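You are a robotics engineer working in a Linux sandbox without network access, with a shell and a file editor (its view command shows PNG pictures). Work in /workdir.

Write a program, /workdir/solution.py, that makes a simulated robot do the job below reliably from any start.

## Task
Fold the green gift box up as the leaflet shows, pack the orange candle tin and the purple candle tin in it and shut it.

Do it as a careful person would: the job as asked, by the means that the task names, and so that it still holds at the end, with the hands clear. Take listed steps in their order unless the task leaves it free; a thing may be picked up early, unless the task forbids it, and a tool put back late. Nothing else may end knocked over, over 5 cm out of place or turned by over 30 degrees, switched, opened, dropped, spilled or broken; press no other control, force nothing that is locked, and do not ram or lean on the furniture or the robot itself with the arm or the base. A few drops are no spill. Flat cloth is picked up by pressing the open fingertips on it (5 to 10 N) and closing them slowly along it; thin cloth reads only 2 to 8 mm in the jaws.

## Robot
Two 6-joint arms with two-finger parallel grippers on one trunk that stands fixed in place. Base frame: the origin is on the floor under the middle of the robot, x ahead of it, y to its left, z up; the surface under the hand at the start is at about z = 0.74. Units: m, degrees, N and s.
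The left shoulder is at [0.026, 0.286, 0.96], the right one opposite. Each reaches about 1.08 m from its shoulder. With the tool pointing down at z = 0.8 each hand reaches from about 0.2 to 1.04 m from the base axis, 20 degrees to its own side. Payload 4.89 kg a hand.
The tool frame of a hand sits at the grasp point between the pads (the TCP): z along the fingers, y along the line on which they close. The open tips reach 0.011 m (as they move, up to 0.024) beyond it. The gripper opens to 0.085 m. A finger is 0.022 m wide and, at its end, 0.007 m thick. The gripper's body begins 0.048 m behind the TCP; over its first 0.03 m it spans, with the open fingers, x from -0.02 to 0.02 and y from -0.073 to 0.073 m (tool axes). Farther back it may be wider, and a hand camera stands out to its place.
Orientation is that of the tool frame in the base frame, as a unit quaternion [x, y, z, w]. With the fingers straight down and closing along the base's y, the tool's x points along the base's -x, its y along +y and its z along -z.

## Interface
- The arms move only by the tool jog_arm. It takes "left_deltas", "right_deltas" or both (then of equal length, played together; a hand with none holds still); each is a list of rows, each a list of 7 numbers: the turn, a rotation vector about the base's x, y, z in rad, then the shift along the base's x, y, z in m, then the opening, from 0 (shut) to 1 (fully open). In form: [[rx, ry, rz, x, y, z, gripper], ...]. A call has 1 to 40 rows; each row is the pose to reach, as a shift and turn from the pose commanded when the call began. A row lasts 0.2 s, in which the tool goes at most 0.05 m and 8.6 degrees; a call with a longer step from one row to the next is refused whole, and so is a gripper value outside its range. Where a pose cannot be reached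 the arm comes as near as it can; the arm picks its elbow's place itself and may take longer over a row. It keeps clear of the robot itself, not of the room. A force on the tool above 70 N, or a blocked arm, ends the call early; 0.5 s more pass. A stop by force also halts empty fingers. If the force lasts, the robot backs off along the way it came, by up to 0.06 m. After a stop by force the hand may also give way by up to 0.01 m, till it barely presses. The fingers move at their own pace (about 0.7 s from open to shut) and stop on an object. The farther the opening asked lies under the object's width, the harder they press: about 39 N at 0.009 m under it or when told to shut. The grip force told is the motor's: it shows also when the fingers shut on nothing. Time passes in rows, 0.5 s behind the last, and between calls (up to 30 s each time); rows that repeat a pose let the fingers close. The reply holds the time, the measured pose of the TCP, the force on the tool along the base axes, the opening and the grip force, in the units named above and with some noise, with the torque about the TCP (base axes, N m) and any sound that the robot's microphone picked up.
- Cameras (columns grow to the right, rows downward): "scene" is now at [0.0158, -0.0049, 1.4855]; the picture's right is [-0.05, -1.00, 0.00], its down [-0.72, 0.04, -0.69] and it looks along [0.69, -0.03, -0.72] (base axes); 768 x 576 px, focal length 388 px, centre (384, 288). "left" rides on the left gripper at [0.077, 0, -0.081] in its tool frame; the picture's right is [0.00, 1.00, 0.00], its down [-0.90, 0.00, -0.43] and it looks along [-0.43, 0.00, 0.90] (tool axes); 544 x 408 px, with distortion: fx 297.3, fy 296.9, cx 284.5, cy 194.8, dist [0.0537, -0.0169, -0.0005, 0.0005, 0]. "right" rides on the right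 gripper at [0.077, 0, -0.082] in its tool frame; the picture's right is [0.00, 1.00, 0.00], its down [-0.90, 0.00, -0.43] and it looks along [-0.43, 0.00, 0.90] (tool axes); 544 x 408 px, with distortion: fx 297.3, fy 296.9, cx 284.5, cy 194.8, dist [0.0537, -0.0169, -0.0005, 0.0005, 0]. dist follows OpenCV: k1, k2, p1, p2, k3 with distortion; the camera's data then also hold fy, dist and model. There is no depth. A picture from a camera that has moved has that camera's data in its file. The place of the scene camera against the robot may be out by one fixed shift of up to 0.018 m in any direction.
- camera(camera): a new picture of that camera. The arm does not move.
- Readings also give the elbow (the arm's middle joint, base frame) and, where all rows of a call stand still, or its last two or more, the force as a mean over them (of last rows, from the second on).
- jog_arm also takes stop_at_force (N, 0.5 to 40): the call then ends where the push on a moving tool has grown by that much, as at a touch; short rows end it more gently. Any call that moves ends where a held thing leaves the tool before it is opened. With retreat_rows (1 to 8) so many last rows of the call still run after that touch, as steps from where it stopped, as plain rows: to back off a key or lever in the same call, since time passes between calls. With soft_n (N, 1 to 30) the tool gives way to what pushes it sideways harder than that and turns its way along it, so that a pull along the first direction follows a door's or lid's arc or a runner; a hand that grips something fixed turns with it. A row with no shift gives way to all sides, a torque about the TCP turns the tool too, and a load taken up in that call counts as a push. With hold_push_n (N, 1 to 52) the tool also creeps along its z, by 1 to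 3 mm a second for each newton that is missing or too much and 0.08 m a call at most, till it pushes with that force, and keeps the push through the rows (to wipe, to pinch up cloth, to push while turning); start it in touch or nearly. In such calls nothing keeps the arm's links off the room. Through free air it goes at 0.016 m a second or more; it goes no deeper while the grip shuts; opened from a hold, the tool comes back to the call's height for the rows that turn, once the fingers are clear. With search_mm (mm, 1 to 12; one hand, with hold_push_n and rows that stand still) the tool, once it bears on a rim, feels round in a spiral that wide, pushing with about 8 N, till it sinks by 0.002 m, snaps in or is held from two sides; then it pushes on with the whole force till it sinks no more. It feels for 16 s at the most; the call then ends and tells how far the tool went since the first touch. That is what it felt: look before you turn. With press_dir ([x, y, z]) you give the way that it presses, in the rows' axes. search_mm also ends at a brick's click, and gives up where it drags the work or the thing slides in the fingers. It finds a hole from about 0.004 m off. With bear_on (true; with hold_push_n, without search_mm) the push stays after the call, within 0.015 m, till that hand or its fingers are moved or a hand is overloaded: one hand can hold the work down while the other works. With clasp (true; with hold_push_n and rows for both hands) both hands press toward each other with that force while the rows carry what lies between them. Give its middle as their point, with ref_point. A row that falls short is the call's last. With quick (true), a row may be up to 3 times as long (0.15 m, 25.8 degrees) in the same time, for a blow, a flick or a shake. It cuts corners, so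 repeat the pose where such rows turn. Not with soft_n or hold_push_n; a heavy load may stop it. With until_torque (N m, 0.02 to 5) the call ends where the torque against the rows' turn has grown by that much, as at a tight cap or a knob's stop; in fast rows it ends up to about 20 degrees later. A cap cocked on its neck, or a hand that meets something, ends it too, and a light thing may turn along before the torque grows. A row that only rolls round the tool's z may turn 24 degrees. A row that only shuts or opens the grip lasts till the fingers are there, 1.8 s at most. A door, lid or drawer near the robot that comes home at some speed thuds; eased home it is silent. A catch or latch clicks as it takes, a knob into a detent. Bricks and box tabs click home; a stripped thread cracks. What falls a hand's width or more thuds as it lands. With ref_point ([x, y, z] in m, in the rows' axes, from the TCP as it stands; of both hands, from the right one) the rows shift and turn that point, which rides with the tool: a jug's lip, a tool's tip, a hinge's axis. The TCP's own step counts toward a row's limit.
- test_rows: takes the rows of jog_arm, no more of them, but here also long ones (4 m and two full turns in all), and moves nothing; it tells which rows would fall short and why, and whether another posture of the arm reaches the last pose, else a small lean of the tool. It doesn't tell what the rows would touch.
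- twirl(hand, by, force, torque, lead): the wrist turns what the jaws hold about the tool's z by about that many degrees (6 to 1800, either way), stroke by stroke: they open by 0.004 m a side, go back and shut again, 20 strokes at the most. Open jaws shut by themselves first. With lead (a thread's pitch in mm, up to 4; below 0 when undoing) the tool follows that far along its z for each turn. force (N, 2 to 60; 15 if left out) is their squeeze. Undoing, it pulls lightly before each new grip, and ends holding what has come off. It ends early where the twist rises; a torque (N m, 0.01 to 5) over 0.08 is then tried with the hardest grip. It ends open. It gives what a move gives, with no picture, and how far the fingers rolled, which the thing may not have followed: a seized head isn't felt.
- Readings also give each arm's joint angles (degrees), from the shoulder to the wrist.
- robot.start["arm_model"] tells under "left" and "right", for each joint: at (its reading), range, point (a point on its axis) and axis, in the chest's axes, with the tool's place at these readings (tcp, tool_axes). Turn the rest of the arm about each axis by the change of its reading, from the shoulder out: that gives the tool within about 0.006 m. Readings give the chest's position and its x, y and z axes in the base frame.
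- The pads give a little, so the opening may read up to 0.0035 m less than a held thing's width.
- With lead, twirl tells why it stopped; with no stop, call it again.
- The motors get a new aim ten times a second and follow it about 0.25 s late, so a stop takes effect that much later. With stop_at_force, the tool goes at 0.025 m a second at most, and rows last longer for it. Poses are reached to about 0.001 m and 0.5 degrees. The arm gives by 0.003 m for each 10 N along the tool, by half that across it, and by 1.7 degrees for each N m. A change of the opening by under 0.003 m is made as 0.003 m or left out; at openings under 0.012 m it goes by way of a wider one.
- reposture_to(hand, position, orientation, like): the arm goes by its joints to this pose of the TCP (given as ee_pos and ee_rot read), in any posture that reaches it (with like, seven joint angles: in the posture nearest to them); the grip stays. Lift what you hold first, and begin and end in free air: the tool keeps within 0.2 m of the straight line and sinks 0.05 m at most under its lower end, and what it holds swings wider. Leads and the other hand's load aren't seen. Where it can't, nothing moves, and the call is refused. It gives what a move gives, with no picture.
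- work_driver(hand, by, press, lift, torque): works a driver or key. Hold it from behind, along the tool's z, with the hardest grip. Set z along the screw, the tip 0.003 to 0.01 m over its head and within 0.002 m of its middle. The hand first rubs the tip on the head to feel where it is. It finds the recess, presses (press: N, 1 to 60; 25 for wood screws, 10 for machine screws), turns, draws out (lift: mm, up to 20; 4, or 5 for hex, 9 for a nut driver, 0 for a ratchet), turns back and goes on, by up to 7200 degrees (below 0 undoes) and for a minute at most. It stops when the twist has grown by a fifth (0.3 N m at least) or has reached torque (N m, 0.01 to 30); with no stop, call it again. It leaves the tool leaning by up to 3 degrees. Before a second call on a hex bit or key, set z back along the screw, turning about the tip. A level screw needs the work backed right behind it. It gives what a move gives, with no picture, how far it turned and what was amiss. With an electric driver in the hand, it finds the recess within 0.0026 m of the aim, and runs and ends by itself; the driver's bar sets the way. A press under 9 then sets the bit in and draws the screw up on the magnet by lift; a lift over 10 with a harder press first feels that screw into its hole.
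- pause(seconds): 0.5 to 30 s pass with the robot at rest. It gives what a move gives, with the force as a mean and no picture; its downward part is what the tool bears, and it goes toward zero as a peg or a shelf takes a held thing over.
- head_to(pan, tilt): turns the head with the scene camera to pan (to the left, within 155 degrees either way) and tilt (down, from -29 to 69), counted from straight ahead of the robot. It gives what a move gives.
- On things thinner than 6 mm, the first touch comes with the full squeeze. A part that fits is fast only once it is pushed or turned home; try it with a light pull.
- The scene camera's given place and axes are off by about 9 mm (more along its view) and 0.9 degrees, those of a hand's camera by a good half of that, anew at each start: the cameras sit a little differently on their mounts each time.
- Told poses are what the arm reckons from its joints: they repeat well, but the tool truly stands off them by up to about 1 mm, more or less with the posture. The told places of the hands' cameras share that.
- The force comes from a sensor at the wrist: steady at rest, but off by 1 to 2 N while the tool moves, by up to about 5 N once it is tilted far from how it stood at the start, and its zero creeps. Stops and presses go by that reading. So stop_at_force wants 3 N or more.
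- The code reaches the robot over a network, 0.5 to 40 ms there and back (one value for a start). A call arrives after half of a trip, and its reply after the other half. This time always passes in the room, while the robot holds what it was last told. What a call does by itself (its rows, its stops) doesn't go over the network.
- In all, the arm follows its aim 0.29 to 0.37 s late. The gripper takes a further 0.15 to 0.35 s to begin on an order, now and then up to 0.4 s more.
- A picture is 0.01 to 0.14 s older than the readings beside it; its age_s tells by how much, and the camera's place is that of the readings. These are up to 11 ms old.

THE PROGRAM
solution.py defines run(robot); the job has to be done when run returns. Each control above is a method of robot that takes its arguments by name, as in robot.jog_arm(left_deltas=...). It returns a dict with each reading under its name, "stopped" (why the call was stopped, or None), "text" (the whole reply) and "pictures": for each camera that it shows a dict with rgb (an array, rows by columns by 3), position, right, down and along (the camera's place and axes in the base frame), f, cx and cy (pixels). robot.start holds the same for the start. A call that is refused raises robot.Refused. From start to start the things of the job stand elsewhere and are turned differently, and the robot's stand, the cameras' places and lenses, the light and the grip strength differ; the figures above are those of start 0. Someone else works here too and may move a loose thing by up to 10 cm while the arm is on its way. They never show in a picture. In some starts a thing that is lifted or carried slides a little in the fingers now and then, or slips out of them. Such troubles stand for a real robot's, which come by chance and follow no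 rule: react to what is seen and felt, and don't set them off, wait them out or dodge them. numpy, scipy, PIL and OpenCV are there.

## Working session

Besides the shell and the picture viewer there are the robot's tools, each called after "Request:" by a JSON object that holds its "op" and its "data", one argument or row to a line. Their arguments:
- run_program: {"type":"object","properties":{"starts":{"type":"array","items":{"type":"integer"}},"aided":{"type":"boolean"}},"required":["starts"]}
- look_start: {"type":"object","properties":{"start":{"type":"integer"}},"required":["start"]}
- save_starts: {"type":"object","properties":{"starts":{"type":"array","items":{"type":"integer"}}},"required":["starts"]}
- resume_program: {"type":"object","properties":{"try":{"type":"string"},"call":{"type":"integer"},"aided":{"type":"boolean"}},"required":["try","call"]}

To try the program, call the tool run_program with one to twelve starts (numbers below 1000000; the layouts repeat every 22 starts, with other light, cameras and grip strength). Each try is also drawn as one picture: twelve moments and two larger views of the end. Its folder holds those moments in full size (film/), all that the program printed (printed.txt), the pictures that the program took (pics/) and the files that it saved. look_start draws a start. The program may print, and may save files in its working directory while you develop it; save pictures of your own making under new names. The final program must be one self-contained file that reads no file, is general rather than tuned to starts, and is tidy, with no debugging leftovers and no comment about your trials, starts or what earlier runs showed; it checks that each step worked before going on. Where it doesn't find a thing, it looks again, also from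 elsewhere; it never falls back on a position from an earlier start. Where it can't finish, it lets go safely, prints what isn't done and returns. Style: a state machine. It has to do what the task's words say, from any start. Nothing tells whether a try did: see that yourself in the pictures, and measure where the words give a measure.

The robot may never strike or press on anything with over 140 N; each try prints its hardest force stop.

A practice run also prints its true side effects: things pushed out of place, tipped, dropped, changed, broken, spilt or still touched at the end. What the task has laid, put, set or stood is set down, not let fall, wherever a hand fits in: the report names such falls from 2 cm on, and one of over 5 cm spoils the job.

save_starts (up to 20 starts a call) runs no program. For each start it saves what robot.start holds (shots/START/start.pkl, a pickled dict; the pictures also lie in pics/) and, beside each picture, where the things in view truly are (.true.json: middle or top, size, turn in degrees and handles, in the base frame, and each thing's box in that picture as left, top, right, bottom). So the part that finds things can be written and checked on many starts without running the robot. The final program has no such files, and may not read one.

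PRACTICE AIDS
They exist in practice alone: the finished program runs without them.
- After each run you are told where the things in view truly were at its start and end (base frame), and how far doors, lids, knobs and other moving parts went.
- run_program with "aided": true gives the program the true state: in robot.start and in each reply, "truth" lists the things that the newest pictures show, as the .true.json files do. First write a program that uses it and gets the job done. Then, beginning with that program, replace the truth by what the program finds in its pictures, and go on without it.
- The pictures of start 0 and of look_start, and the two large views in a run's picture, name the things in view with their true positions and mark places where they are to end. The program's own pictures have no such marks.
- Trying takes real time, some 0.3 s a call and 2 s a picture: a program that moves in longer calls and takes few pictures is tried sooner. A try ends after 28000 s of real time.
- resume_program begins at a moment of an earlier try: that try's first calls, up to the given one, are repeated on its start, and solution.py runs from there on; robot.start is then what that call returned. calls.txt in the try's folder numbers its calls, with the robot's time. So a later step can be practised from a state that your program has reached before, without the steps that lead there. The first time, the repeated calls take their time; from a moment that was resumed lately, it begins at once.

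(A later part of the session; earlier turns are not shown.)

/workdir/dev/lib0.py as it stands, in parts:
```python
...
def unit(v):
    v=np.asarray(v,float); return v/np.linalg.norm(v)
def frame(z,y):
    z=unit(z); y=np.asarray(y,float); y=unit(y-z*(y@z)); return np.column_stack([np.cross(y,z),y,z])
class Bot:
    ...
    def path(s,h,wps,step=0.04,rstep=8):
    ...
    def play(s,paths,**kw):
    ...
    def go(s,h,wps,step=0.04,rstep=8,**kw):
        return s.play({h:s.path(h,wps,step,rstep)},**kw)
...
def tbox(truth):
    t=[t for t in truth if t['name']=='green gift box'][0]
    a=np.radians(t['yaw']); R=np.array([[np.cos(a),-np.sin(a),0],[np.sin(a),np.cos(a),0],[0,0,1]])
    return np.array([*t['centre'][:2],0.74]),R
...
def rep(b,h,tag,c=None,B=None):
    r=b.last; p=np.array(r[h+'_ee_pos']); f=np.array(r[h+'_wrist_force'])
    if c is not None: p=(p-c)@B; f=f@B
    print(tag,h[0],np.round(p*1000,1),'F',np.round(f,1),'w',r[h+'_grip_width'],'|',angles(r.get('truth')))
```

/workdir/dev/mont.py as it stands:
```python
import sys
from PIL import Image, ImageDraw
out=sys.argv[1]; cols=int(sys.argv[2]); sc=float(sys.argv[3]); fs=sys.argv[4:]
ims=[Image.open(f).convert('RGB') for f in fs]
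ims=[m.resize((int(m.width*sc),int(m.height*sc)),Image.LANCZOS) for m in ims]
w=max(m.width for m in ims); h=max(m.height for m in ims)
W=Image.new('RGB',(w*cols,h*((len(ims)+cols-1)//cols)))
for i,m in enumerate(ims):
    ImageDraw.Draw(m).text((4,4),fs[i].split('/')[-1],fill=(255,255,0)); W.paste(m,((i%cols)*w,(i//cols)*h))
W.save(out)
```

```bash
cd /workdir; cat runs/008_start10/calls.txt | tr '\n' ';'; cat > dev/e7.py <<'EOF'
def run(robot):
    b=Bot(robot); c,B=tbox(robot.start['truth'])
    W=lambda u,v,z: c+B@np.array([u,v,z])/1000
    O=lambda z,y: B@frame(z,y)
    L=66.5; RR=O([0,0,-1],[0,1,0])
    for a0,a1 in ((37,50),(50,62)):
        p0=b.cmd['right'][0]
        f=lambda a: B@np.array([0,-L*np.cos(np.radians(a)),L*np.sin(np.radians(a))])/1000
        d=-unit(f((a0+a1)/2))
        b.play({'right':[(p0+f(a)-f(a0),RR,0) for a in np.linspace(a0,a1,5)[1:]]},hold_push_n=9,press_dir=list(d),bear_on=True); rep(b,'right','arc %d'%a1,c,B)
    b.go('right',[(b.cmd['right'][0]+B@[0,-0.01,0.02],RR,0),(W(35,-150,100),RR,0.8)]); rep(b,'right','off',c,B)
    c,B=tbox(b.last['truth'])
    U=35
    def P(a,r,w):
        a=np.radians(a); d=np.array([0,-np.cos(a),np.sin(a)])
        return (W(*(np.array([U,-54,1.5])+d*(r+23.7))),O(-d,[0,np.sin(a),np.cos(a)]),w/85)
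    b.go('right',[P(40,85,60)]); b.go('right',[P(40,42,60)],step=0.01); rep(b,'right','in',c,B)
    b.play({'right':[P(40,42,0)]*7}); rep(b,'right','shut',c,B); print(b.last['right_ft_torque'],b.last['right_gripper_force'])
    p,R=b.cmd['left']
    b.play({'left':b.path('left',[(p+[0,0,0.03],R),(W(-200,0,200),R)])})
    c=c+B@[0,-0.08,0]
    b.go('right',[P(40,42,0)],step=0.02); rep(b,'right','moved',c,B)
    a0=40
    for a1 in (70,90,110,125,140):
        b.go('right',[P(a,42,0) for a in np.linspace(a0,a1,12)[1:]]+[P(a1,42,0)]*2); rep(b,'right','to %d'%a1,c,B); print('   T',np.array(b.last['right_ft_torque'])@B)
        a0=max(40,a1-35)
        b.go('right',[P(a,42,0) for a in np.linspace(a1,a0,6)[1:]]+[P(a0,42,0)]*2); rep(b,'right','back',c,B)
        b.play({'right':[P(a0,42,50)]*7}); rep(b,'right','open',c,B)
        if a1==125:
            b.last=robot.pause(seconds=25); rep(b,'right','wait',c,B)
        b.play({'right':[P(a0,42,0)]*7})
EOF
cat dev/lib0.py dev/e7.py > solution.py
```

```text
1 4.5 s jog_arm;2 6.5 s jog_arm;3 8.1 s jog_arm;4 8.1 s camera;5 9.9 s jog_arm;6 12.1 s jog_arm;7 13.6 s jog_arm;8 15.0 s jog_arm;9 16.5 s jog_arm;10 17.9 s jog_arm;11 19.4 s jog_arm;12 20.8 s jog_arm;13 21.8 s jog_arm;14 25.3 s pause;15 25.3 s camera;
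```

Request:
{"op": "resume_program", "data": {
  "try": "008_start10",
  "call": 12,
  "aided": true
}}

```text
start 10: the program ran to its end; ended at 120 s after 29 calls; force stops 0; side effects: gift box front is still touched; picture: runs/015_start10/film.png
truly, at the start (base frame, m): green gift box middle [0.75, -0.037, 0.741], turned -88.0 degrees; candle tin middle [0.921, 0.158, 0.751], turned 178.0 degrees; green gift box inside top [0.754, -0.037, 0.743], turned -88.0 degrees; candle tin middle [0.765, -0.329, 0.751], turned -92.0 degrees; green gift box left inner wall middle [0.744, 0.158, 0.741], turned to 0.0 degrees (shut 90.0, open 0.0); green gift box left front ear middle [0.661, 0.069, 0.741], turned to -0.0 degrees (shut 90.0, open 0.0); green gift box left wall top middle [0.745, 0.121, 0.741], turned to 0.0 degrees (shut 90.0, open 0.0); green gift box left outer wall middle [0.746, 0.085, 0.741], turned to -0.0 degrees (shut 90.0, open 0.0); dome nut middle [0.675, -0.655, 0.758], turned -90.0 degrees; green gift box left back ear middle [0.833, 0.074, 0.741], turned to 0.0 degrees (shut 90.0, open 0.0); green gift box front wall middle [0.663, -0.04, 0.741], turned to 0.0 degrees (shut 90.0, open 0.0); green gift box back wall middle [0.838, -0.035, 0.741], turned to -0.0 degrees (shut 90.0, open 0.0); green gift box left lid wing middle [0.92, 0.07, 0.741], turned to 0.0 degrees (shut 90.0, open 0.0); new cartridge middle [0.773, -0.635, 0.774], turned -90.0 degrees
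truly, at the end (base frame, m): green gift box middle [0.677, -0.043, 0.742], turned -88.0 degrees; candle tin middle [0.921, 0.158, 0.751], turned 178.0 degrees; green gift box inside top [0.681, -0.043, 0.744], turned -88.0 degrees; candle tin middle [0.765, -0.329, 0.751], turned -92.0 degrees; green gift box front wall middle [0.632, -0.044, 0.775], turned to 104.3 degrees (shut 90.0, open 0.0); green gift box right front ear middle [0.634, -0.153, 0.775], turned to -1.3 degrees (shut 90.0, open 0.0); green gift box right outer wall middle [0.681, -0.165, 0.743], turned to 0.0 degrees (shut 90.0, open 0.0); green gift box back wall middle [0.765, -0.04, 0.742], turned to 1.0 degrees (shut 90.0, open 0.0); green gift box left front ear middle [0.628, 0.065, 0.775], turned to -1.3 degrees (shut 90.0, open 0.0); green gift box right wall top middle [0.682, -0.202, 0.743], turned to 0.0 degrees (shut 90.0, open 0.0); green gift box right back ear middle [0.766, -0.149, 0.742], turned to 0.1 degrees (shut 90.0, open 0.0); green gift box left outer wall middle [0.673, 0.079, 0.742], turned to 0.0 degrees (shut 90.0, open 0.0); green gift box right inner wall middle [0.683, -0.238, 0.743], turned to 0.0 degrees (shut 90.0, open 0.0); green gift box left inner wall middle [0.671, 0.152, 0.742], turned to 0.0 degrees (shut 90.0, open 0.0); green gift box left back ear middle [0.76, 0.069, 0.742], turned to 0.0 degrees (shut 90.0, open 0.0); green gift box left wall top middle [0.672, 0.116, 0.742], turned to 0.0 degrees (shut 90.0, open 0.0)
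truly, parts that move: green gift box left inner wall turns from 90 (shut) to 0 (open) degrees: 0 at the start, 0 to 0 on the way, 0 at the end; green gift box left front ear turns from 90 (shut) to 0 (open) degrees: -0 at the start, -11.4 to -0 on the way, -1.3 at the end; green gift box left wall top turns from 90 (shut) to 0 (open) degrees: 0 at the start, 0 to 0 on the way, 0 at the end; green gift box left outer wall turns from 90 (shut) to 0 (open) degrees: -0 at the start, -0 to 0.1 on the way, 0 at the end; green gift box left back ear turns from 90 (shut) to 0 (open) degrees: 0 at the start, 0 to 0 on the way, 0 at the end; green gift box front wall turns from 90 (shut) to 0 (open) degrees: 0 at the start, 0 to 143.2 on the way, 104.3 at the end; green gift box back wall turns from 90 (shut) to 0 (open) degrees: -0 at the start, -0 to 1 on the way, 1 at the end; green gift box left lid wing turns from 90 (shut) to 0 (open) degrees: 0 at the start, 0 to 0 on the way, 0 at the end
arc 50 r [  25.2 -100.1   76.6] F [ 1.1 -7.   3.8] w 0.0 | FW=51 [([0.755, -0.037, 0.741], -88.0, 0)]
arc 62 r [ 25.1 -88.1  84.1] F [ 0.7 -6.7  4.6] w 0.0 | FW=64 [([0.755, -0.037, 0.741], -88.0, 0)]
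off r [  34.4 -147.7   99.1] F [-0.5 -0.3  0.4] w 0.068 | FW=28 [([0.755, -0.037, 0.741], -88.0, 0)]
in r [  35.  -101.6   42.4] F [-1.3 -0.2 -0.9] w 0.0599 | FW=28 [([0.755, -0.037, 0.741], -88.0, 0)]
shut r [  35.  -102.3   42. ] F [-1.6 -3.4 -0.6] w 0.0029 | FW=40 [([0.755, -0.037, 0.741], -88.0, 0)]
[-0.1, 0.04, -0.14] 37.1
moved r [  35.1 -102.2   42.8] F [-2.2  1.1 -0.6] w 0.0029 | FW=39 [([0.675, -0.039, 0.742], -88.0, 1)]
to 70 r [ 35.  -74.7  62.3] F [-0.1  0.1  0.3] w 0.0029 | BW=1 FW=68 [([0.677, -0.04, 0.742], -88.0, 1)]
   T [ 0.3491 -0.0322 -0.01  ]
back r [  35.2 -102.3   42.3] F [-2.   0.5 -0.7] w 0.0029 | FW=40 [([0.676, -0.04, 0.742], -88.0, 0)]
open r [  35.2 -102.3   42.4] F [-1.5  0.6 -0.7] w 0.05 | FW=33 [([0.676, -0.04, 0.742], -88.0, 0)]
to 90 r [ 35.  -52.5  66.2] F [ 0.3 -1.3  1.2] w 0.0029 | FW=89 [([0.677, -0.039, 0.742], -88.0, 0)]
   T [0.2658 0.1608 0.02  ]
back r [ 35.3 -89.9  54.5] F [-1.  -0.4 -0.8] w 0.0029 | FW=54 [([0.677, -0.039, 0.742], -88.0, 0)]
open r [ 35.4 -90.   54.4] F [-0.6  0.1 -1. ] w 0.05 | FW=44 [([0.678, -0.039, 0.741], -88.0, 0)]
to 110 r [ 34.6 -27.3  68.2] F [-0.1  2.4 14.1] w 0.0029 | FW=109 [([0.679, -0.039, 0.741], -88.0, 0)]
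   T [ 0.1622 -0.2258  0.01  ]
back r [ 34.8 -68.7  69.7] F [ 2.9 -2.1 12.4] w 0.0029 | FW=74 [([0.68, -0.039, 0.742], -88.0, 0)]
open r [ 34.6 -69.   69.6] F [-0.1  0.3 -0.8] w 0.05 | FW=55 [([0.685, -0.039, 0.742], -88.0, 0)]
to 125 r [ 35.  -10.6  62.8] F [-0.6  6.3 20.6] w 0.0036 | FW=131 [([0.668, -0.041, 0.742], -88.0, 0)]
   T [-0.2781  0.0597 -0.05  ]
back r [ 35.3 -50.1  78.9] F [ 0.8 -0.8 25.6] w 0.0052 | FW=104 [([0.665, -0.041, 0.742], -88.0, 0)]
open r [ 35.1 -49.8  80.4] F [ 0.1 -0.   0.1] w 0.05 | FW=67 [([0.683, -0.041, 0.742], -88.0, 0)]
wait r [ 35.1 -49.8  80.4] F [ 0.   0.  -0.4] w 0.05 | FW=67 [([0.683, -0.041, 0.742], -88.0, 0)]
to 140 r [35.1 -2.2 50.7] F [-0.7  1.2 22.6] w 0.0032 | FW=143 LFE=-11 RFE=-11 [([0.663, -0.042, 0.741], -88.0, 0)]
   T [-0.2795  0.0198 -0.11  ]
back r [ 34.7 -32.3  72.4] F [ 0.6  4.2 19.2] w 0.0052 | FW=122 LFE=-1 RFE=-1 [([0.659, -0.042, 0.742], -88.0, 0)]
open r [ 34.9 -32.5  75.8] F [ 1.2 -0.7  0.5] w 0.05 | FW=84 LFE=-1 RFE=-1 [([0.677, -0.042, 0.742], -88.0, 0)]
```

```bash
cd /workdir; cat runs/015_start10/calls.txt | tr '\n' ';' | cut -c 230-600; cat > dev/e8.py <<'EOF'
def run(robot):
    b=Bot(robot); c,B=tbox(robot.start['truth'])
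    W=lambda u,v,z: c+B@np.array([u,v,z])/1000
    O=lambda z,y: B@frame(z,y)
    U=35
    def P(a,r,w):
        a=np.radians(a); d=np.array([0,-np.cos(a),np.sin(a)])
        return (W(*(np.array([U,-54,1.5])+d*(r+23.7))),O(-d,[0,np.sin(a),np.cos(a)]),w/85)
    fw=lambda:[t['now'] for t in b.last['truth'] if t['name'].endswith('front wall')][0]
    a0=40
    for a1,hold,reps in ((120,0,1),(120,25,1),(120,0,3),(135,0,1),(148,0,1),(155,0,1)):
        for k in range(reps):
            b.go('right',[P(a,42,0) for a in np.linspace(a0,a1,12)[1:]]+[P(a1,42,0)]*2); rep(b,'right','to %d'%a1,c,B); T=(np.array(b.last['right_ft_torque'])@B)[0]
            if hold: b.last=robot.pause(seconds=hold); print('  T',T,(np.array(b.last['right_ft_torque'])@B)[0])
            a0=0.555*a1-4
            b.go('right',[P(a,42,0) for a in np.linspace(a1,a0,9)[1:]]+[P(a0,42,0)]*2)
        T0=(np.array(b.last['right_ft_torque'])@B)[0]
        b.play({'right':[P(a0,42,50)]*7}); print('  T %.2f %.2f'%(T,T0),'rest',fw(), 'a0',a0)
        c,B=tbox(b.last['truth']); a0=fw()
        b.go('right',[P(a0,42,50)])
        b.play({'right':[P(a0,42,0)]*7})
EOF
cat dev/lib0.py dev/e8.py > solution.py
```

```text
jog_arm;15 25.9 s jog_arm;16 27.9 s jog_arm;17 29.5 s jog_arm;18 32.6 s jog_arm;19 34.8 s jog_arm;20 37.4 s jog_arm;21 40.6 s jog_arm;22 42.7 s jog_arm;23 45.3 s jog_arm;24 48.2 s jog_arm;25 51.4 s jog_arm;26 53.5 s jog_arm;27 56.3 s jog_arm;28 59.4 s jog_arm;29 62.6 s jog_arm;30 64.7 s jog_arm;31 67.7 s jog_arm;32 70.6 s jog_arm;33 73.8 s jog_arm;34 75.9 s jog_arm;35 
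```

Request:
{"op": "resume_program", "data": {
  "try": "015_start10",
  "call": 20,
  "aided": true
}}

```text
start 10: the program ran to its end; ended at 153 s after 35 calls; force stops 0; side effects: gift box front is still touched; picture: runs/016_start10/film.png
truly, at the start (base frame, m): green gift box middle [0.75, -0.037, 0.741], turned -88.0 degrees; candle tin middle [0.921, 0.158, 0.751], turned 178.0 degrees; green gift box inside top [0.754, -0.037, 0.743], turned -88.0 degrees; candle tin middle [0.765, -0.329, 0.751], turned -92.0 degrees; green gift box left inner wall middle [0.744, 0.158, 0.741], turned to 0.0 degrees (shut 90.0, open 0.0); green gift box left front ear middle [0.661, 0.069, 0.741], turned to -0.0 degrees (shut 90.0, open 0.0); green gift box left wall top middle [0.745, 0.121, 0.741], turned to 0.0 degrees (shut 90.0, open 0.0); green gift box left outer wall middle [0.746, 0.085, 0.741], turned to -0.0 degrees (shut 90.0, open 0.0); dome nut middle [0.675, -0.655, 0.758], turned -90.0 degrees; green gift box left back ear middle [0.833, 0.074, 0.741], turned to 0.0 degrees (shut 90.0, open 0.0); green gift box front wall middle [0.663, -0.04, 0.741], turned to 0.0 degrees (shut 90.0, open 0.0); green gift box back wall middle [0.838, -0.035, 0.741], turned to -0.0 degrees (shut 90.0, open 0.0); green gift box left lid wing middle [0.92, 0.07, 0.741], turned to 0.0 degrees (shut 90.0, open 0.0); new cartridge middle [0.773, -0.635, 0.774], turned -90.0 degrees
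truly, at the end (base frame, m): green gift box middle [0.688, -0.039, 0.744], turned -88.0 degrees; candle tin middle [0.921, 0.158, 0.751], turned 178.0 degrees; green gift box inside top [0.692, -0.039, 0.746], turned -88.0 degrees; candle tin middle [0.765, -0.329, 0.751], turned -92.0 degrees; green gift box front wall middle [0.617, -0.041, 0.774], turned to 59.6 degrees (shut 90.0, open 0.0); green gift box right front ear middle [0.621, -0.15, 0.773], turned to -1.2 degrees (shut 90.0, open 0.0); green gift box right outer wall middle [0.692, -0.161, 0.744], turned to 0.0 degrees (shut 90.0, open 0.0); green gift box left front ear middle [0.614, 0.068, 0.772], turned to -1.2 degrees (shut 90.0, open 0.0); green gift box right wall top middle [0.693, -0.198, 0.744], turned to 0.0 degrees (shut 90.0, open 0.0); green gift box left inner wall middle [0.681, 0.156, 0.744], turned to 0.0 degrees (shut 90.0, open 0.0); green gift box left wall top middle [0.683, 0.12, 0.744], turned to 0.0 degrees (shut 90.0, open 0.0); green gift box right inner wall middle [0.694, -0.234, 0.744], turned to -0.0 degrees (shut 90.0, open 0.0); green gift box left outer wall middle [0.684, 0.083, 0.744], turned to -0.0 degrees (shut 90.0, open 0.0); green gift box back wall middle [0.775, -0.036, 0.743], turned to -0.1 degrees (shut 90.0, open 0.0); green gift box left back ear middle [0.77, 0.073, 0.743], turned to 0.3 degrees (shut 90.0, open 0.0); green gift box right back ear middle [0.777, -0.145, 0.743], turned to 0.1 degrees (shut 90.0, open 0.0)
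truly, parts that move: green gift box left inner wall turns from 90 (shut) to 0 (open) degrees: 0 at the start, 0 to 0 on the way, 0 at the end; green gift box left front ear turns from 90 (shut) to 0 (open) degrees: -0 at the start, -7.3 to -0 on the way, -1.2 at the end; green gift box left wall top turns from 90 (shut) to 0 (open) degrees: 0 at the start, 0 to 0 on the way, 0 at the end; green gift box left outer wall turns from 90 (shut) to 0 (open) degrees: -0 at the start, -0 to 0.3 on the way, -0 at the end; green gift box left back ear turns from 90 (shut) to 0 (open) degrees: 0 at the start, 0 to 0.3 on the way, 0.3 at the end; green gift box front wall turns from 90 (shut) to 0 (open) degrees: 0 at the start, 0 to 141.5 on the way, 59.6 at the end; green gift box back wall turns from 90 (shut) to 0 (open) degrees: -0 at the start, -0.1 to 1.1 on the way, -0.1 at the end; green gift box left lid wing turns from 90 (shut) to 0 (open) degrees: 0 at the start, 0 to 0.2 on the way, 0.2 at the end
to 120 r [ 34.9 -21.3  58.9] F [ 0.5 -0.1  1.8] w 0.0029 | BW=1 FW=118 [([0.676, -0.038, 0.742], -88.0, 1)]
  T 0.17 0.04 rest 60.1 a0 62.60000000000001
to 120 r [ 35.2 -21.2  58.8] F [ 1.4 -0.2  2.4] w 0.0029 | FW=120 [([0.674, -0.039, 0.742], -88.0, 0)]
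  T 0.27821140250375614 0.2905213297695878
  T 0.28 -0.07 rest 62.6 a0 62.60000000000001
to 120 r [ 35.4 -21.2  58.6] F [ 0.9 -0.4  2.1] w 0.0029 | FW=120 [([0.675, -0.038, 0.742], -88.0, 0)]
to 120 r [ 35.4 -21.8  58.8] F [ 1.1 -0.7  3.1] w 0.0029 | FW=120 [([0.674, -0.038, 0.741], -88.0, 0)]
to 120 r [ 35.3 -21.5  59. ] F [-0.1 -0.6  3.1] w 0.0029 | FW=120 [([0.674, -0.038, 0.741], -88.0, 0)]
  T 0.14 0.16 rest 62.5 a0 62.60000000000001
to 135 r [35.3 -7.5 48. ] F [0.5 0.3 1.8] w 0.0029 | FW=135 [([0.676, -0.038, 0.742], -88.0, 0)]
  T 0.16 0.12 rest 70.8 a0 70.92500000000001
to 148 r [35.3  0.6 42.3] F [-0.5  2.7  8.7] w 0.0036 | FW=141 LFE=-6 RFE=-6 [([0.679, -0.037, 0.742], -88.0, 0)]
  T 0.73 -0.10 rest 72.8 a0 78.14
to 155 r [36.2 -1.9 44. ] F [-1.   4.2 10.2] w 0.0036 | FW=142 LFE=-7 RFE=-7 [([0.674, -0.038, 0.741], -88.0, 0)]
  T 0.34 0.03 rest 69.8 a0 82.025
```

```bash
cd /workdir; ls; ls dev runs; cat dev/lib0.py; cat dev/kin.py
```

```text
dev
pics
runs
shots
solution.py
start0
dev:
e1.py
e2.py
e3.py
e4.py
e5.py
e6.py
e7.py
e8.py
g1.py
kin.py
lib0.py
mont.py

runs:
003_start0
004_start10
005_start10
006_start10
007_start10
008_start10
009_start10
010_start11
011_start11
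012_start11
013_start10
014_start10
015_start10
016_start10
import numpy as np, cv2, json, pickle
from scipy.spatial.transform import Rotation as Rot, Slerp
np.set_printoptions(precision=4, suppress=True, linewidth=200)
def unit(v):
    v=np.asarray(v,float); return v/np.linalg.norm(v)
def frame(z,y):
    z=unit(z); y=np.asarray(y,float); y=unit(y-z*(y@z)); return np.column_stack([np.cross(y,z),y,z])
class Bot:
    def __init__(s,robot):
        s.r=robot; s.last=robot.start; s.cmd={}; s.g={}
        for h in('left','right'):
            s.cmd[h]=s.pose(h); s.g[h]=min(1,s.last[h+'_grip_width']/0.085)
    def pose(s,h):
        return np.array(s.last[h+'_ee_pos']),Rot.from_quat(s.last[h+'_ee_rot']).as_matrix()
    def path(s,h,wps,step=0.04,rstep=8):
        p0,R0=s.cmd[h]; g0=s.g[h]; out=[]
        for w in wps:
            p,R=np.array(w[0],float),(R0 if w[1] is None else w[1]); g=w[2] if len(w)>2 else g0
            rv=Rot.from_matrix(R@R0.T).as_rotvec()
            n=max(1,int(np.ceil(max(np.linalg.norm(p-p0)/step,np.degrees(np.linalg.norm(rv))/rstep))))
            for i in range(1,n+1):
                t=i/n; out.append((p0+(p-p0)*t,Rot.from_rotvec(rv*t).as_matrix()@R0,g))
            p0,R0,g0=p,R,g
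        return out
    def play(s,paths,**kw):
        n=max(len(v) for v in paths.values())
        paths={h:v+[v[-1]]*(n-len(v)) for h,v in paths.items()}
        for a in range(0,n,40):
            args={}
            for h,v in paths.items():
                p0,R0=s.cmd[h]
                args[h+'_deltas']=[[*map(float,Rot.from_matrix(R@R0.T).as_rotvec()),*map(float,p-p0),float(g)] for p,R,g in v[a:a+40]]
            s.last=s.r.jog_arm(**args,**kw)
            for h,v in paths.items():
                e=v[a:a+40][-1]; s.cmd[h]=(e[0],e[1]); s.g[h]=e[2]
            if s.last['stopped'] or 'hold_push_n' in kw:
                for h in paths: s.cmd[h]=s.pose(h)
            if s.last['stopped']:
                print('STOPPED',s.last['stopped'][:70]); break
        return s.last
    def go(s,h,wps,step=0.04,rstep=8,**kw):
        return s.play({h:s.path(h,wps,step,rstep)},**kw)
    def cam(s,c):
        r=s.r.camera(camera=c); s.truth=r.get('truth'); return r['pictures'][c]
def tbox(truth):
    t=[t for t in truth if t['name']=='green gift box'][0]
    a=np.radians(t['yaw']); R=np.array([[np.cos(a),-np.sin(a),0],[np.sin(a),np.cos(a),0],[0,0,1]])
    return np.array([*t['centre'][:2],0.74]),R
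def angles(truth):
    if not truth: return ''
    s=' '.join(''.join(w[0] for w in t['name'].split()[3:]).upper()+'=%.0f'%t['now'] for t in sorted(truth,key=lambda t:t['name']) if 'now' in t and 'gift' in t['name'] and abs(t['now'])>0.7)
    return s+' '+str([(t['centre'],t['yaw'],t['tilt']) for t in truth if t['name']=='green gift box'])
def rep(b,h,tag,c=None,B=None):
    r=b.last; p=np.array(r[h+'_ee_pos']); f=np.array(r[h+'_wrist_force'])
    if c is not None: p=(p-c)@B; f=f@B
    print(tag,h[0],np.round(p*1000,1),'F',np.round(f,1),'w',r[h+'_grip_width'],'|',angles(r.get('truth')))
import numpy as np, pickle
from scipy.spatial.transform import Rotation as Rot
def rot(axis,a):
    x,y,z=axis; c,s=np.cos(a),np.sin(a); C=1-c
    return np.array([[c+x*x*C,x*y*C-z*s,x*z*C+y*s],[y*x*C+z*s,c+y*y*C,y*z*C-x*s],[z*x*C-y*s,z*y*C+x*s,c+z*z*C]])
class Arm:
    def __init__(s,m,chest):
        k=[0,1,3,4,5,6]
        s.q0=np.radians(m['at'])[k]; s.rng=np.radians(m['range'])[k]
        s.pt=np.array(m['point'])[k]+chest; ax=np.array(m['axis'])[k]; s.ax=ax/np.linalg.norm(ax,axis=1)[:,None]
        s.tcp=np.array(m['tcp'])+chest; s.R0=Rot.from_matrix(np.array(m['tool_axes']).T).as_matrix()
    def fk(s,q):
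        R=np.eye(3); t=np.zeros(3); P=[];A=[]
        for i in range(6):
            p=R@s.pt[i]+t; a=R@s.ax[i]; P.append(p); A.append(a)
            Q=rot(a,q[i]-s.q0[i]); R=Q@R; t=Q@(t-p)+p
        return R@s.tcp+t,R@s.R0,np.array(P),np.array(A)
    def ik(s,p,R,q):
        q=q.copy()
        for _ in range(60):
            pp,RR,P,A=s.fk(q)
            e=np.r_[p-pp,0.2*Rot.from_matrix(R@RR.T).as_rotvec()]
            if np.linalg.norm(e)<1e-5: break
            J=np.vstack([np.cross(A,pp-P).T,0.2*A.T])
            dq=J.T@np.linalg.solve(J@J.T+1e-5*np.eye(6),e)
            q+=dq*min(1,0.3/np.abs(dq).max())
        return q,np.linalg.norm(e)
if __name__=='__main__':
    np.set_printoptions(precision=4,suppress=True,linewidth=200)
    for i in (0,5):
        st=pickle.load(open(f'shots/{i}/start.pkl','rb'))
        for h in('left','right'):
            a=Arm(st['arm_model'][h],np.array(st['chest position']))
            p,R,P,A=a.fk(np.zeros(6)); print(h,p,'\n',R,'\n',np.c_[P,A])
    st=pickle.load(open(f'shots/10/start.pkl','rb'))
    a=Arm(st['arm_model']['left'],np.array(st['chest position']))
    print(a.fk(np.radians([11.7,52.1,77.5,137.3,61.0,15.6]))[0],[0.758, 0.0187, 0.7747])
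    a=Arm(st['arm_model']['right'],np.array(st['chest position']))
    print(a.fk(np.radians([18.6, 37.0, 99.1, 136.1, 89.8, 106.6]))[0],[0.612, -0.092, 0.7749])
```

View /workdir/start0/pics/000_scene.png

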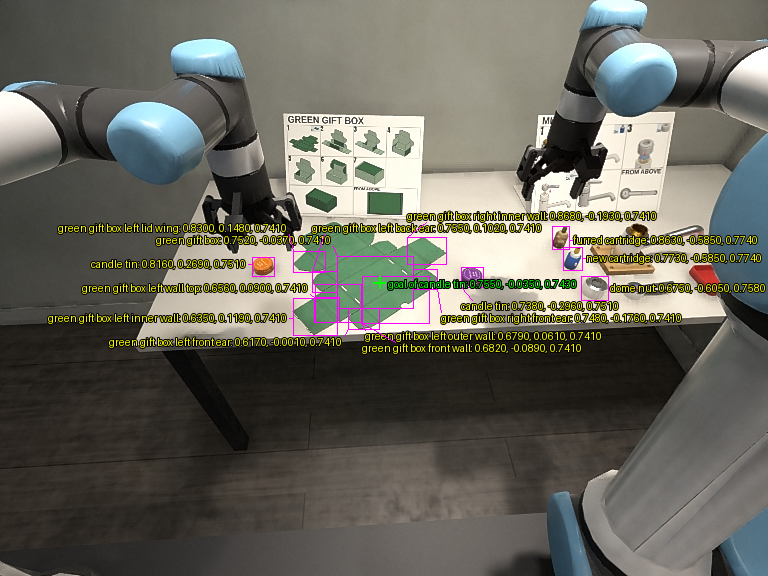

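```bash
cd /workdir; ls -la pics | head -50; ls runs/003_start0 runs/003_start0/pics runs/004_start10/pics; cat dev/g1.py; cat dev/e8.py; cat shots/10/pics/000_scene.true.json | head -c 5000
```

```text
total 4376
drwxr-xr-x 2 agent agent    4096 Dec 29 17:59 .
drwxr-xr-x 7 agent agent    4096 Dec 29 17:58 ..
-rw-r--r-- 1 agent agent 1254254 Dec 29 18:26 m1.png
-rw-r--r-- 1 agent agent 2403971 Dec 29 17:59 m2.png
-rw-r--r-- 1 agent agent  808190 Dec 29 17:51 z.png
runs/003_start0:
calls.txt
film
film.png
pics
printed.txt
solution.py

runs/003_start0/pics:
000_left.json
000_left.png
000_right.json
000_right.png
000_scene.json
000_scene.png
003_left.json
003_left.png
006_left.json
006_left.png
008_left.json
008_left.png
010_left.json
010_left.png
013_left.json
013_left.png
015_left.json
015_left.png
017_left.json
017_left.png

runs/004_start10/pics:
000_left.json
000_left.png
000_right.json
000_right.png
000_scene.json
000_scene.png
007_scene.json
007_scene.png
008_right.json
008_right.png
import pickle,numpy as np,cv2
out=pickle.load(open('runs/013_start10/grip.pkl','rb'))
def proj(p,X):
    d=X-p['position']; x=d@p['right']/(d@p['along']); y=d@p['down']/(d@p['along'])
    k1,k2,p1,p2,k3=p['dist']; r=x*x+y*y; g=1+k1*r+k2*r*r
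    return p['f']*(x*g+2*p1*x*y+p2*(r+2*x*x))+p['cx'],p['fy']*(y*g+p1*(r+2*y*y)+2*p2*x*y)+p['cy']
ims=[]
for i,(p,(P,R),w) in enumerate(out):
    a,z=np.meshgrid(np.arange(-100,100,0.25),np.arange(-150,40,0.25))
    ax=R[:,0] if i==0 else R[:,1]
    X=P+(a[...,None]*ax+z[...,None]*R[:,2])/1000
    u,v=proj(p,X)
    im=cv2.remap(p['rgb'],u.astype('f4'),v.astype('f4'),cv2.INTER_CUBIC)
    im=(255*(im/255.)**0.5).astype('u1')
    for k in range(-100,100,20):
        cv2.line(im,((k+100)*4,0),((k+100)*4,759),(0,120,255),1); cv2.putText(im,str(k),((k+100)*4+2,12),0,0.4,(255,0,0))
    for k in range(-140,40,20):
        cv2.line(im,(0,(k+150)*4),(799,(k+150)*4),(0,120,255),1); cv2.putText(im,str(k),(2,(k+150)*4-2),0,0.4,(255,0,0))
    ims.append(im)
cv2.imwrite('pics/m1.png',np.vstack([np.hstack(ims[:2]),np.hstack(ims[2:4])])[...,::-1])
def run(robot):
    b=Bot(robot); c,B=tbox(robot.start['truth'])
    W=lambda u,v,z: c+B@np.array([u,v,z])/1000
    O=lambda z,y: B@frame(z,y)
    U=35
    def P(a,r,w):
        a=np.radians(a); d=np.array([0,-np.cos(a),np.sin(a)])
        return (W(*(np.array([U,-54,1.5])+d*(r+23.7))),O(-d,[0,np.sin(a),np.cos(a)]),w/85)
    fw=lambda:[t['now'] for t in b.last['truth'] if t['name'].endswith('front wall')][0]
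    a0=40
    for a1,hold,reps in ((120,0,1),(120,25,1),(120,0,3),(135,0,1),(148,0,1),(155,0,1)):
        for k in range(reps):
            b.go('right',[P(a,42,0) for a in np.linspace(a0,a1,12)[1:]]+[P(a1,42,0)]*2); rep(b,'right','to %d'%a1,c,B); T=(np.array(b.last['right_ft_torque'])@B)[0]
            if hold: b.last=robot.pause(seconds=hold); print('  T',T,(np.array(b.last['right_ft_torque'])@B)[0])
            a0=0.555*a1-4
            b.go('right',[P(a,42,0) for a in np.linspace(a1,a0,9)[1:]]+[P(a0,42,0)]*2)
        T0=(np.array(b.last['right_ft_torque'])@B)[0]
        b.play({'right':[P(a0,42,50)]*7}); print('  T %.2f %.2f'%(T,T0),'rest',fw(), 'a0',a0)
        c,B=tbox(b.last['truth']); a0=fw()
        b.go('right',[P(a0,42,50)])
        b.play({'right':[P(a0,42,0)]*7})
{"time_s": 0.0, "things": [{"name": "green gift box", "centre": [0.75, -0.037, 0.741], "size": [0.176, 0.108, 0.003], "yaw": -88.0, "tilt": 0, "foot_top_z": [0.74, 0.743], "box": [306, 253, 376, 293]}, {"name": "candle tin", "centre": [0.921, 0.158, 0.751], "size": [0.055, 0.055, 0.022], "yaw": 178.0, "tilt": 0, "foot_top_z": [0.74, 0.762], "box": [256, 229, 276, 246]}, {"name": "green gift box inside", "top": [0.754, -0.037, 0.743], "size": [0.132, 0.081], "yaw": -88.0}, {"name": "candle tin", "centre": [0.765, -0.329, 0.751], "size": [0.055, 0.055, 0.022], "yaw": -92.0, "tilt": 0, "foot_top_z": [0.74, 0.762], "box": [433, 242, 454, 261]}, {"name": "green gift box left inner wall", "centre": [0.744, 0.158, 0.741], "handles": [[0.743, 0.183, 0.741]], "moves": "turns", "axis": [1.0, 0.03, 0.0], "pivot": [0.745, 0.125, 0.741], "now": 0.0, "shut_open": [90.0, 0.0], "box": [253, 268, 280, 300]}, {"name": "green gift box left front ear", "centre": [0.661, 0.069, 0.741], "handles": [[0.664, 0.087, 0.741]],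 "moves": "turns", "axis": [1.0, 0.03, 0.0], "pivot": [0.659, 0.045, 0.741], "now": -0.0, "shut_open": [90.0, 0.0], "box": [291, 293, 313, 313]}, {"name": "green gift box left wall top", "centre": [0.745, 0.121, 0.741], "moves": "turns", "axis": [1.0, 0.03, 0.0], "pivot": [0.745, 0.118, 0.741], "now": 0.0, "shut_open": [90.0, 0.0], "box": [278, 268, 282, 296]}, {"name": "green gift box left outer wall", "centre": [0.746, 0.085, 0.741], "moves": "turns", "axis": [1.0, 0.03, 0.0], "pivot": [0.747, 0.051, 0.741], "now": -0.0, "shut_open": [90.0, 0.0], "box": [280, 263, 309, 297]}, {"name": "dome nut", "centre": [0.675, -0.655, 0.758], "size": [0.056, 0.056, 0.035], "yaw": -90.0, "tilt": 0, "foot_top_z": [0.74, 0.775], "box": [555, 246, 580, 268]}, {"name": "green gift box left back ear", "centre": [0.833, 0.074, 0.741], "handles": [[0.828, 0.092, 0.741]], "moves": "turns", "axis": [1.0, 0.03, 0.0], "pivot": [0.836, 0.05, 0.741], "now": 0.0, "shut_open": [90.0, 0.0], "box": [287, 247, 307, 265]}, {"name": "green gift box front wall", "centre": [0.663, -0.04, 0.741], "moves": "turns", "axis": [-0.03, 1.0, 0.0], "pivot": [0.696, -0.039, 0.741], "now": 0.0, "shut_open": [90.0, 0.0], "box": [310, 281, 381, 312]}, {"name": "green gift box back wall", "centre": [0.838, -0.035, 0.741], "moves": "turns", "axis": [0.03, -1.0, 0.0], "pivot": [0.804, -0.036, 0.741], "now": -0.0, "shut_open": [90.0, 0.0], "box": [305, 238, 367, 263]}, {"name": "green gift box left lid wing", "centre": [0.92, 0.07, 0.741], "handles": [[0.929, 0.095, 0.741]], "moves": "turns", "axis": [1.0, 0.03, 0.0], "pivot": [0.919, 0.045, 0.741], "now": 0.0, "shut_open": [90.0, 0.0], "box": [286, 226, 307, 247]}, {"name": "new cartridge", "centre": [0.773, -0.635, 0.774], "size": [0.035, 0.038, 0.068], "yaw": -90.0, "tilt":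 0, "foot_top_z": [0.74, 0.808], "box": [536, 219, 553, 242]}]}
```

```bash
cd /workdir; python3 dev/mont.py pics/m1.png 3 0.8 runs/003_start0/pics/0{03,06,08,10,13,15}_left.png; python3 -c "
from PIL import Image; print(Image.open('pics/m1.png').size)"
```

```text
(1305, 652)
```

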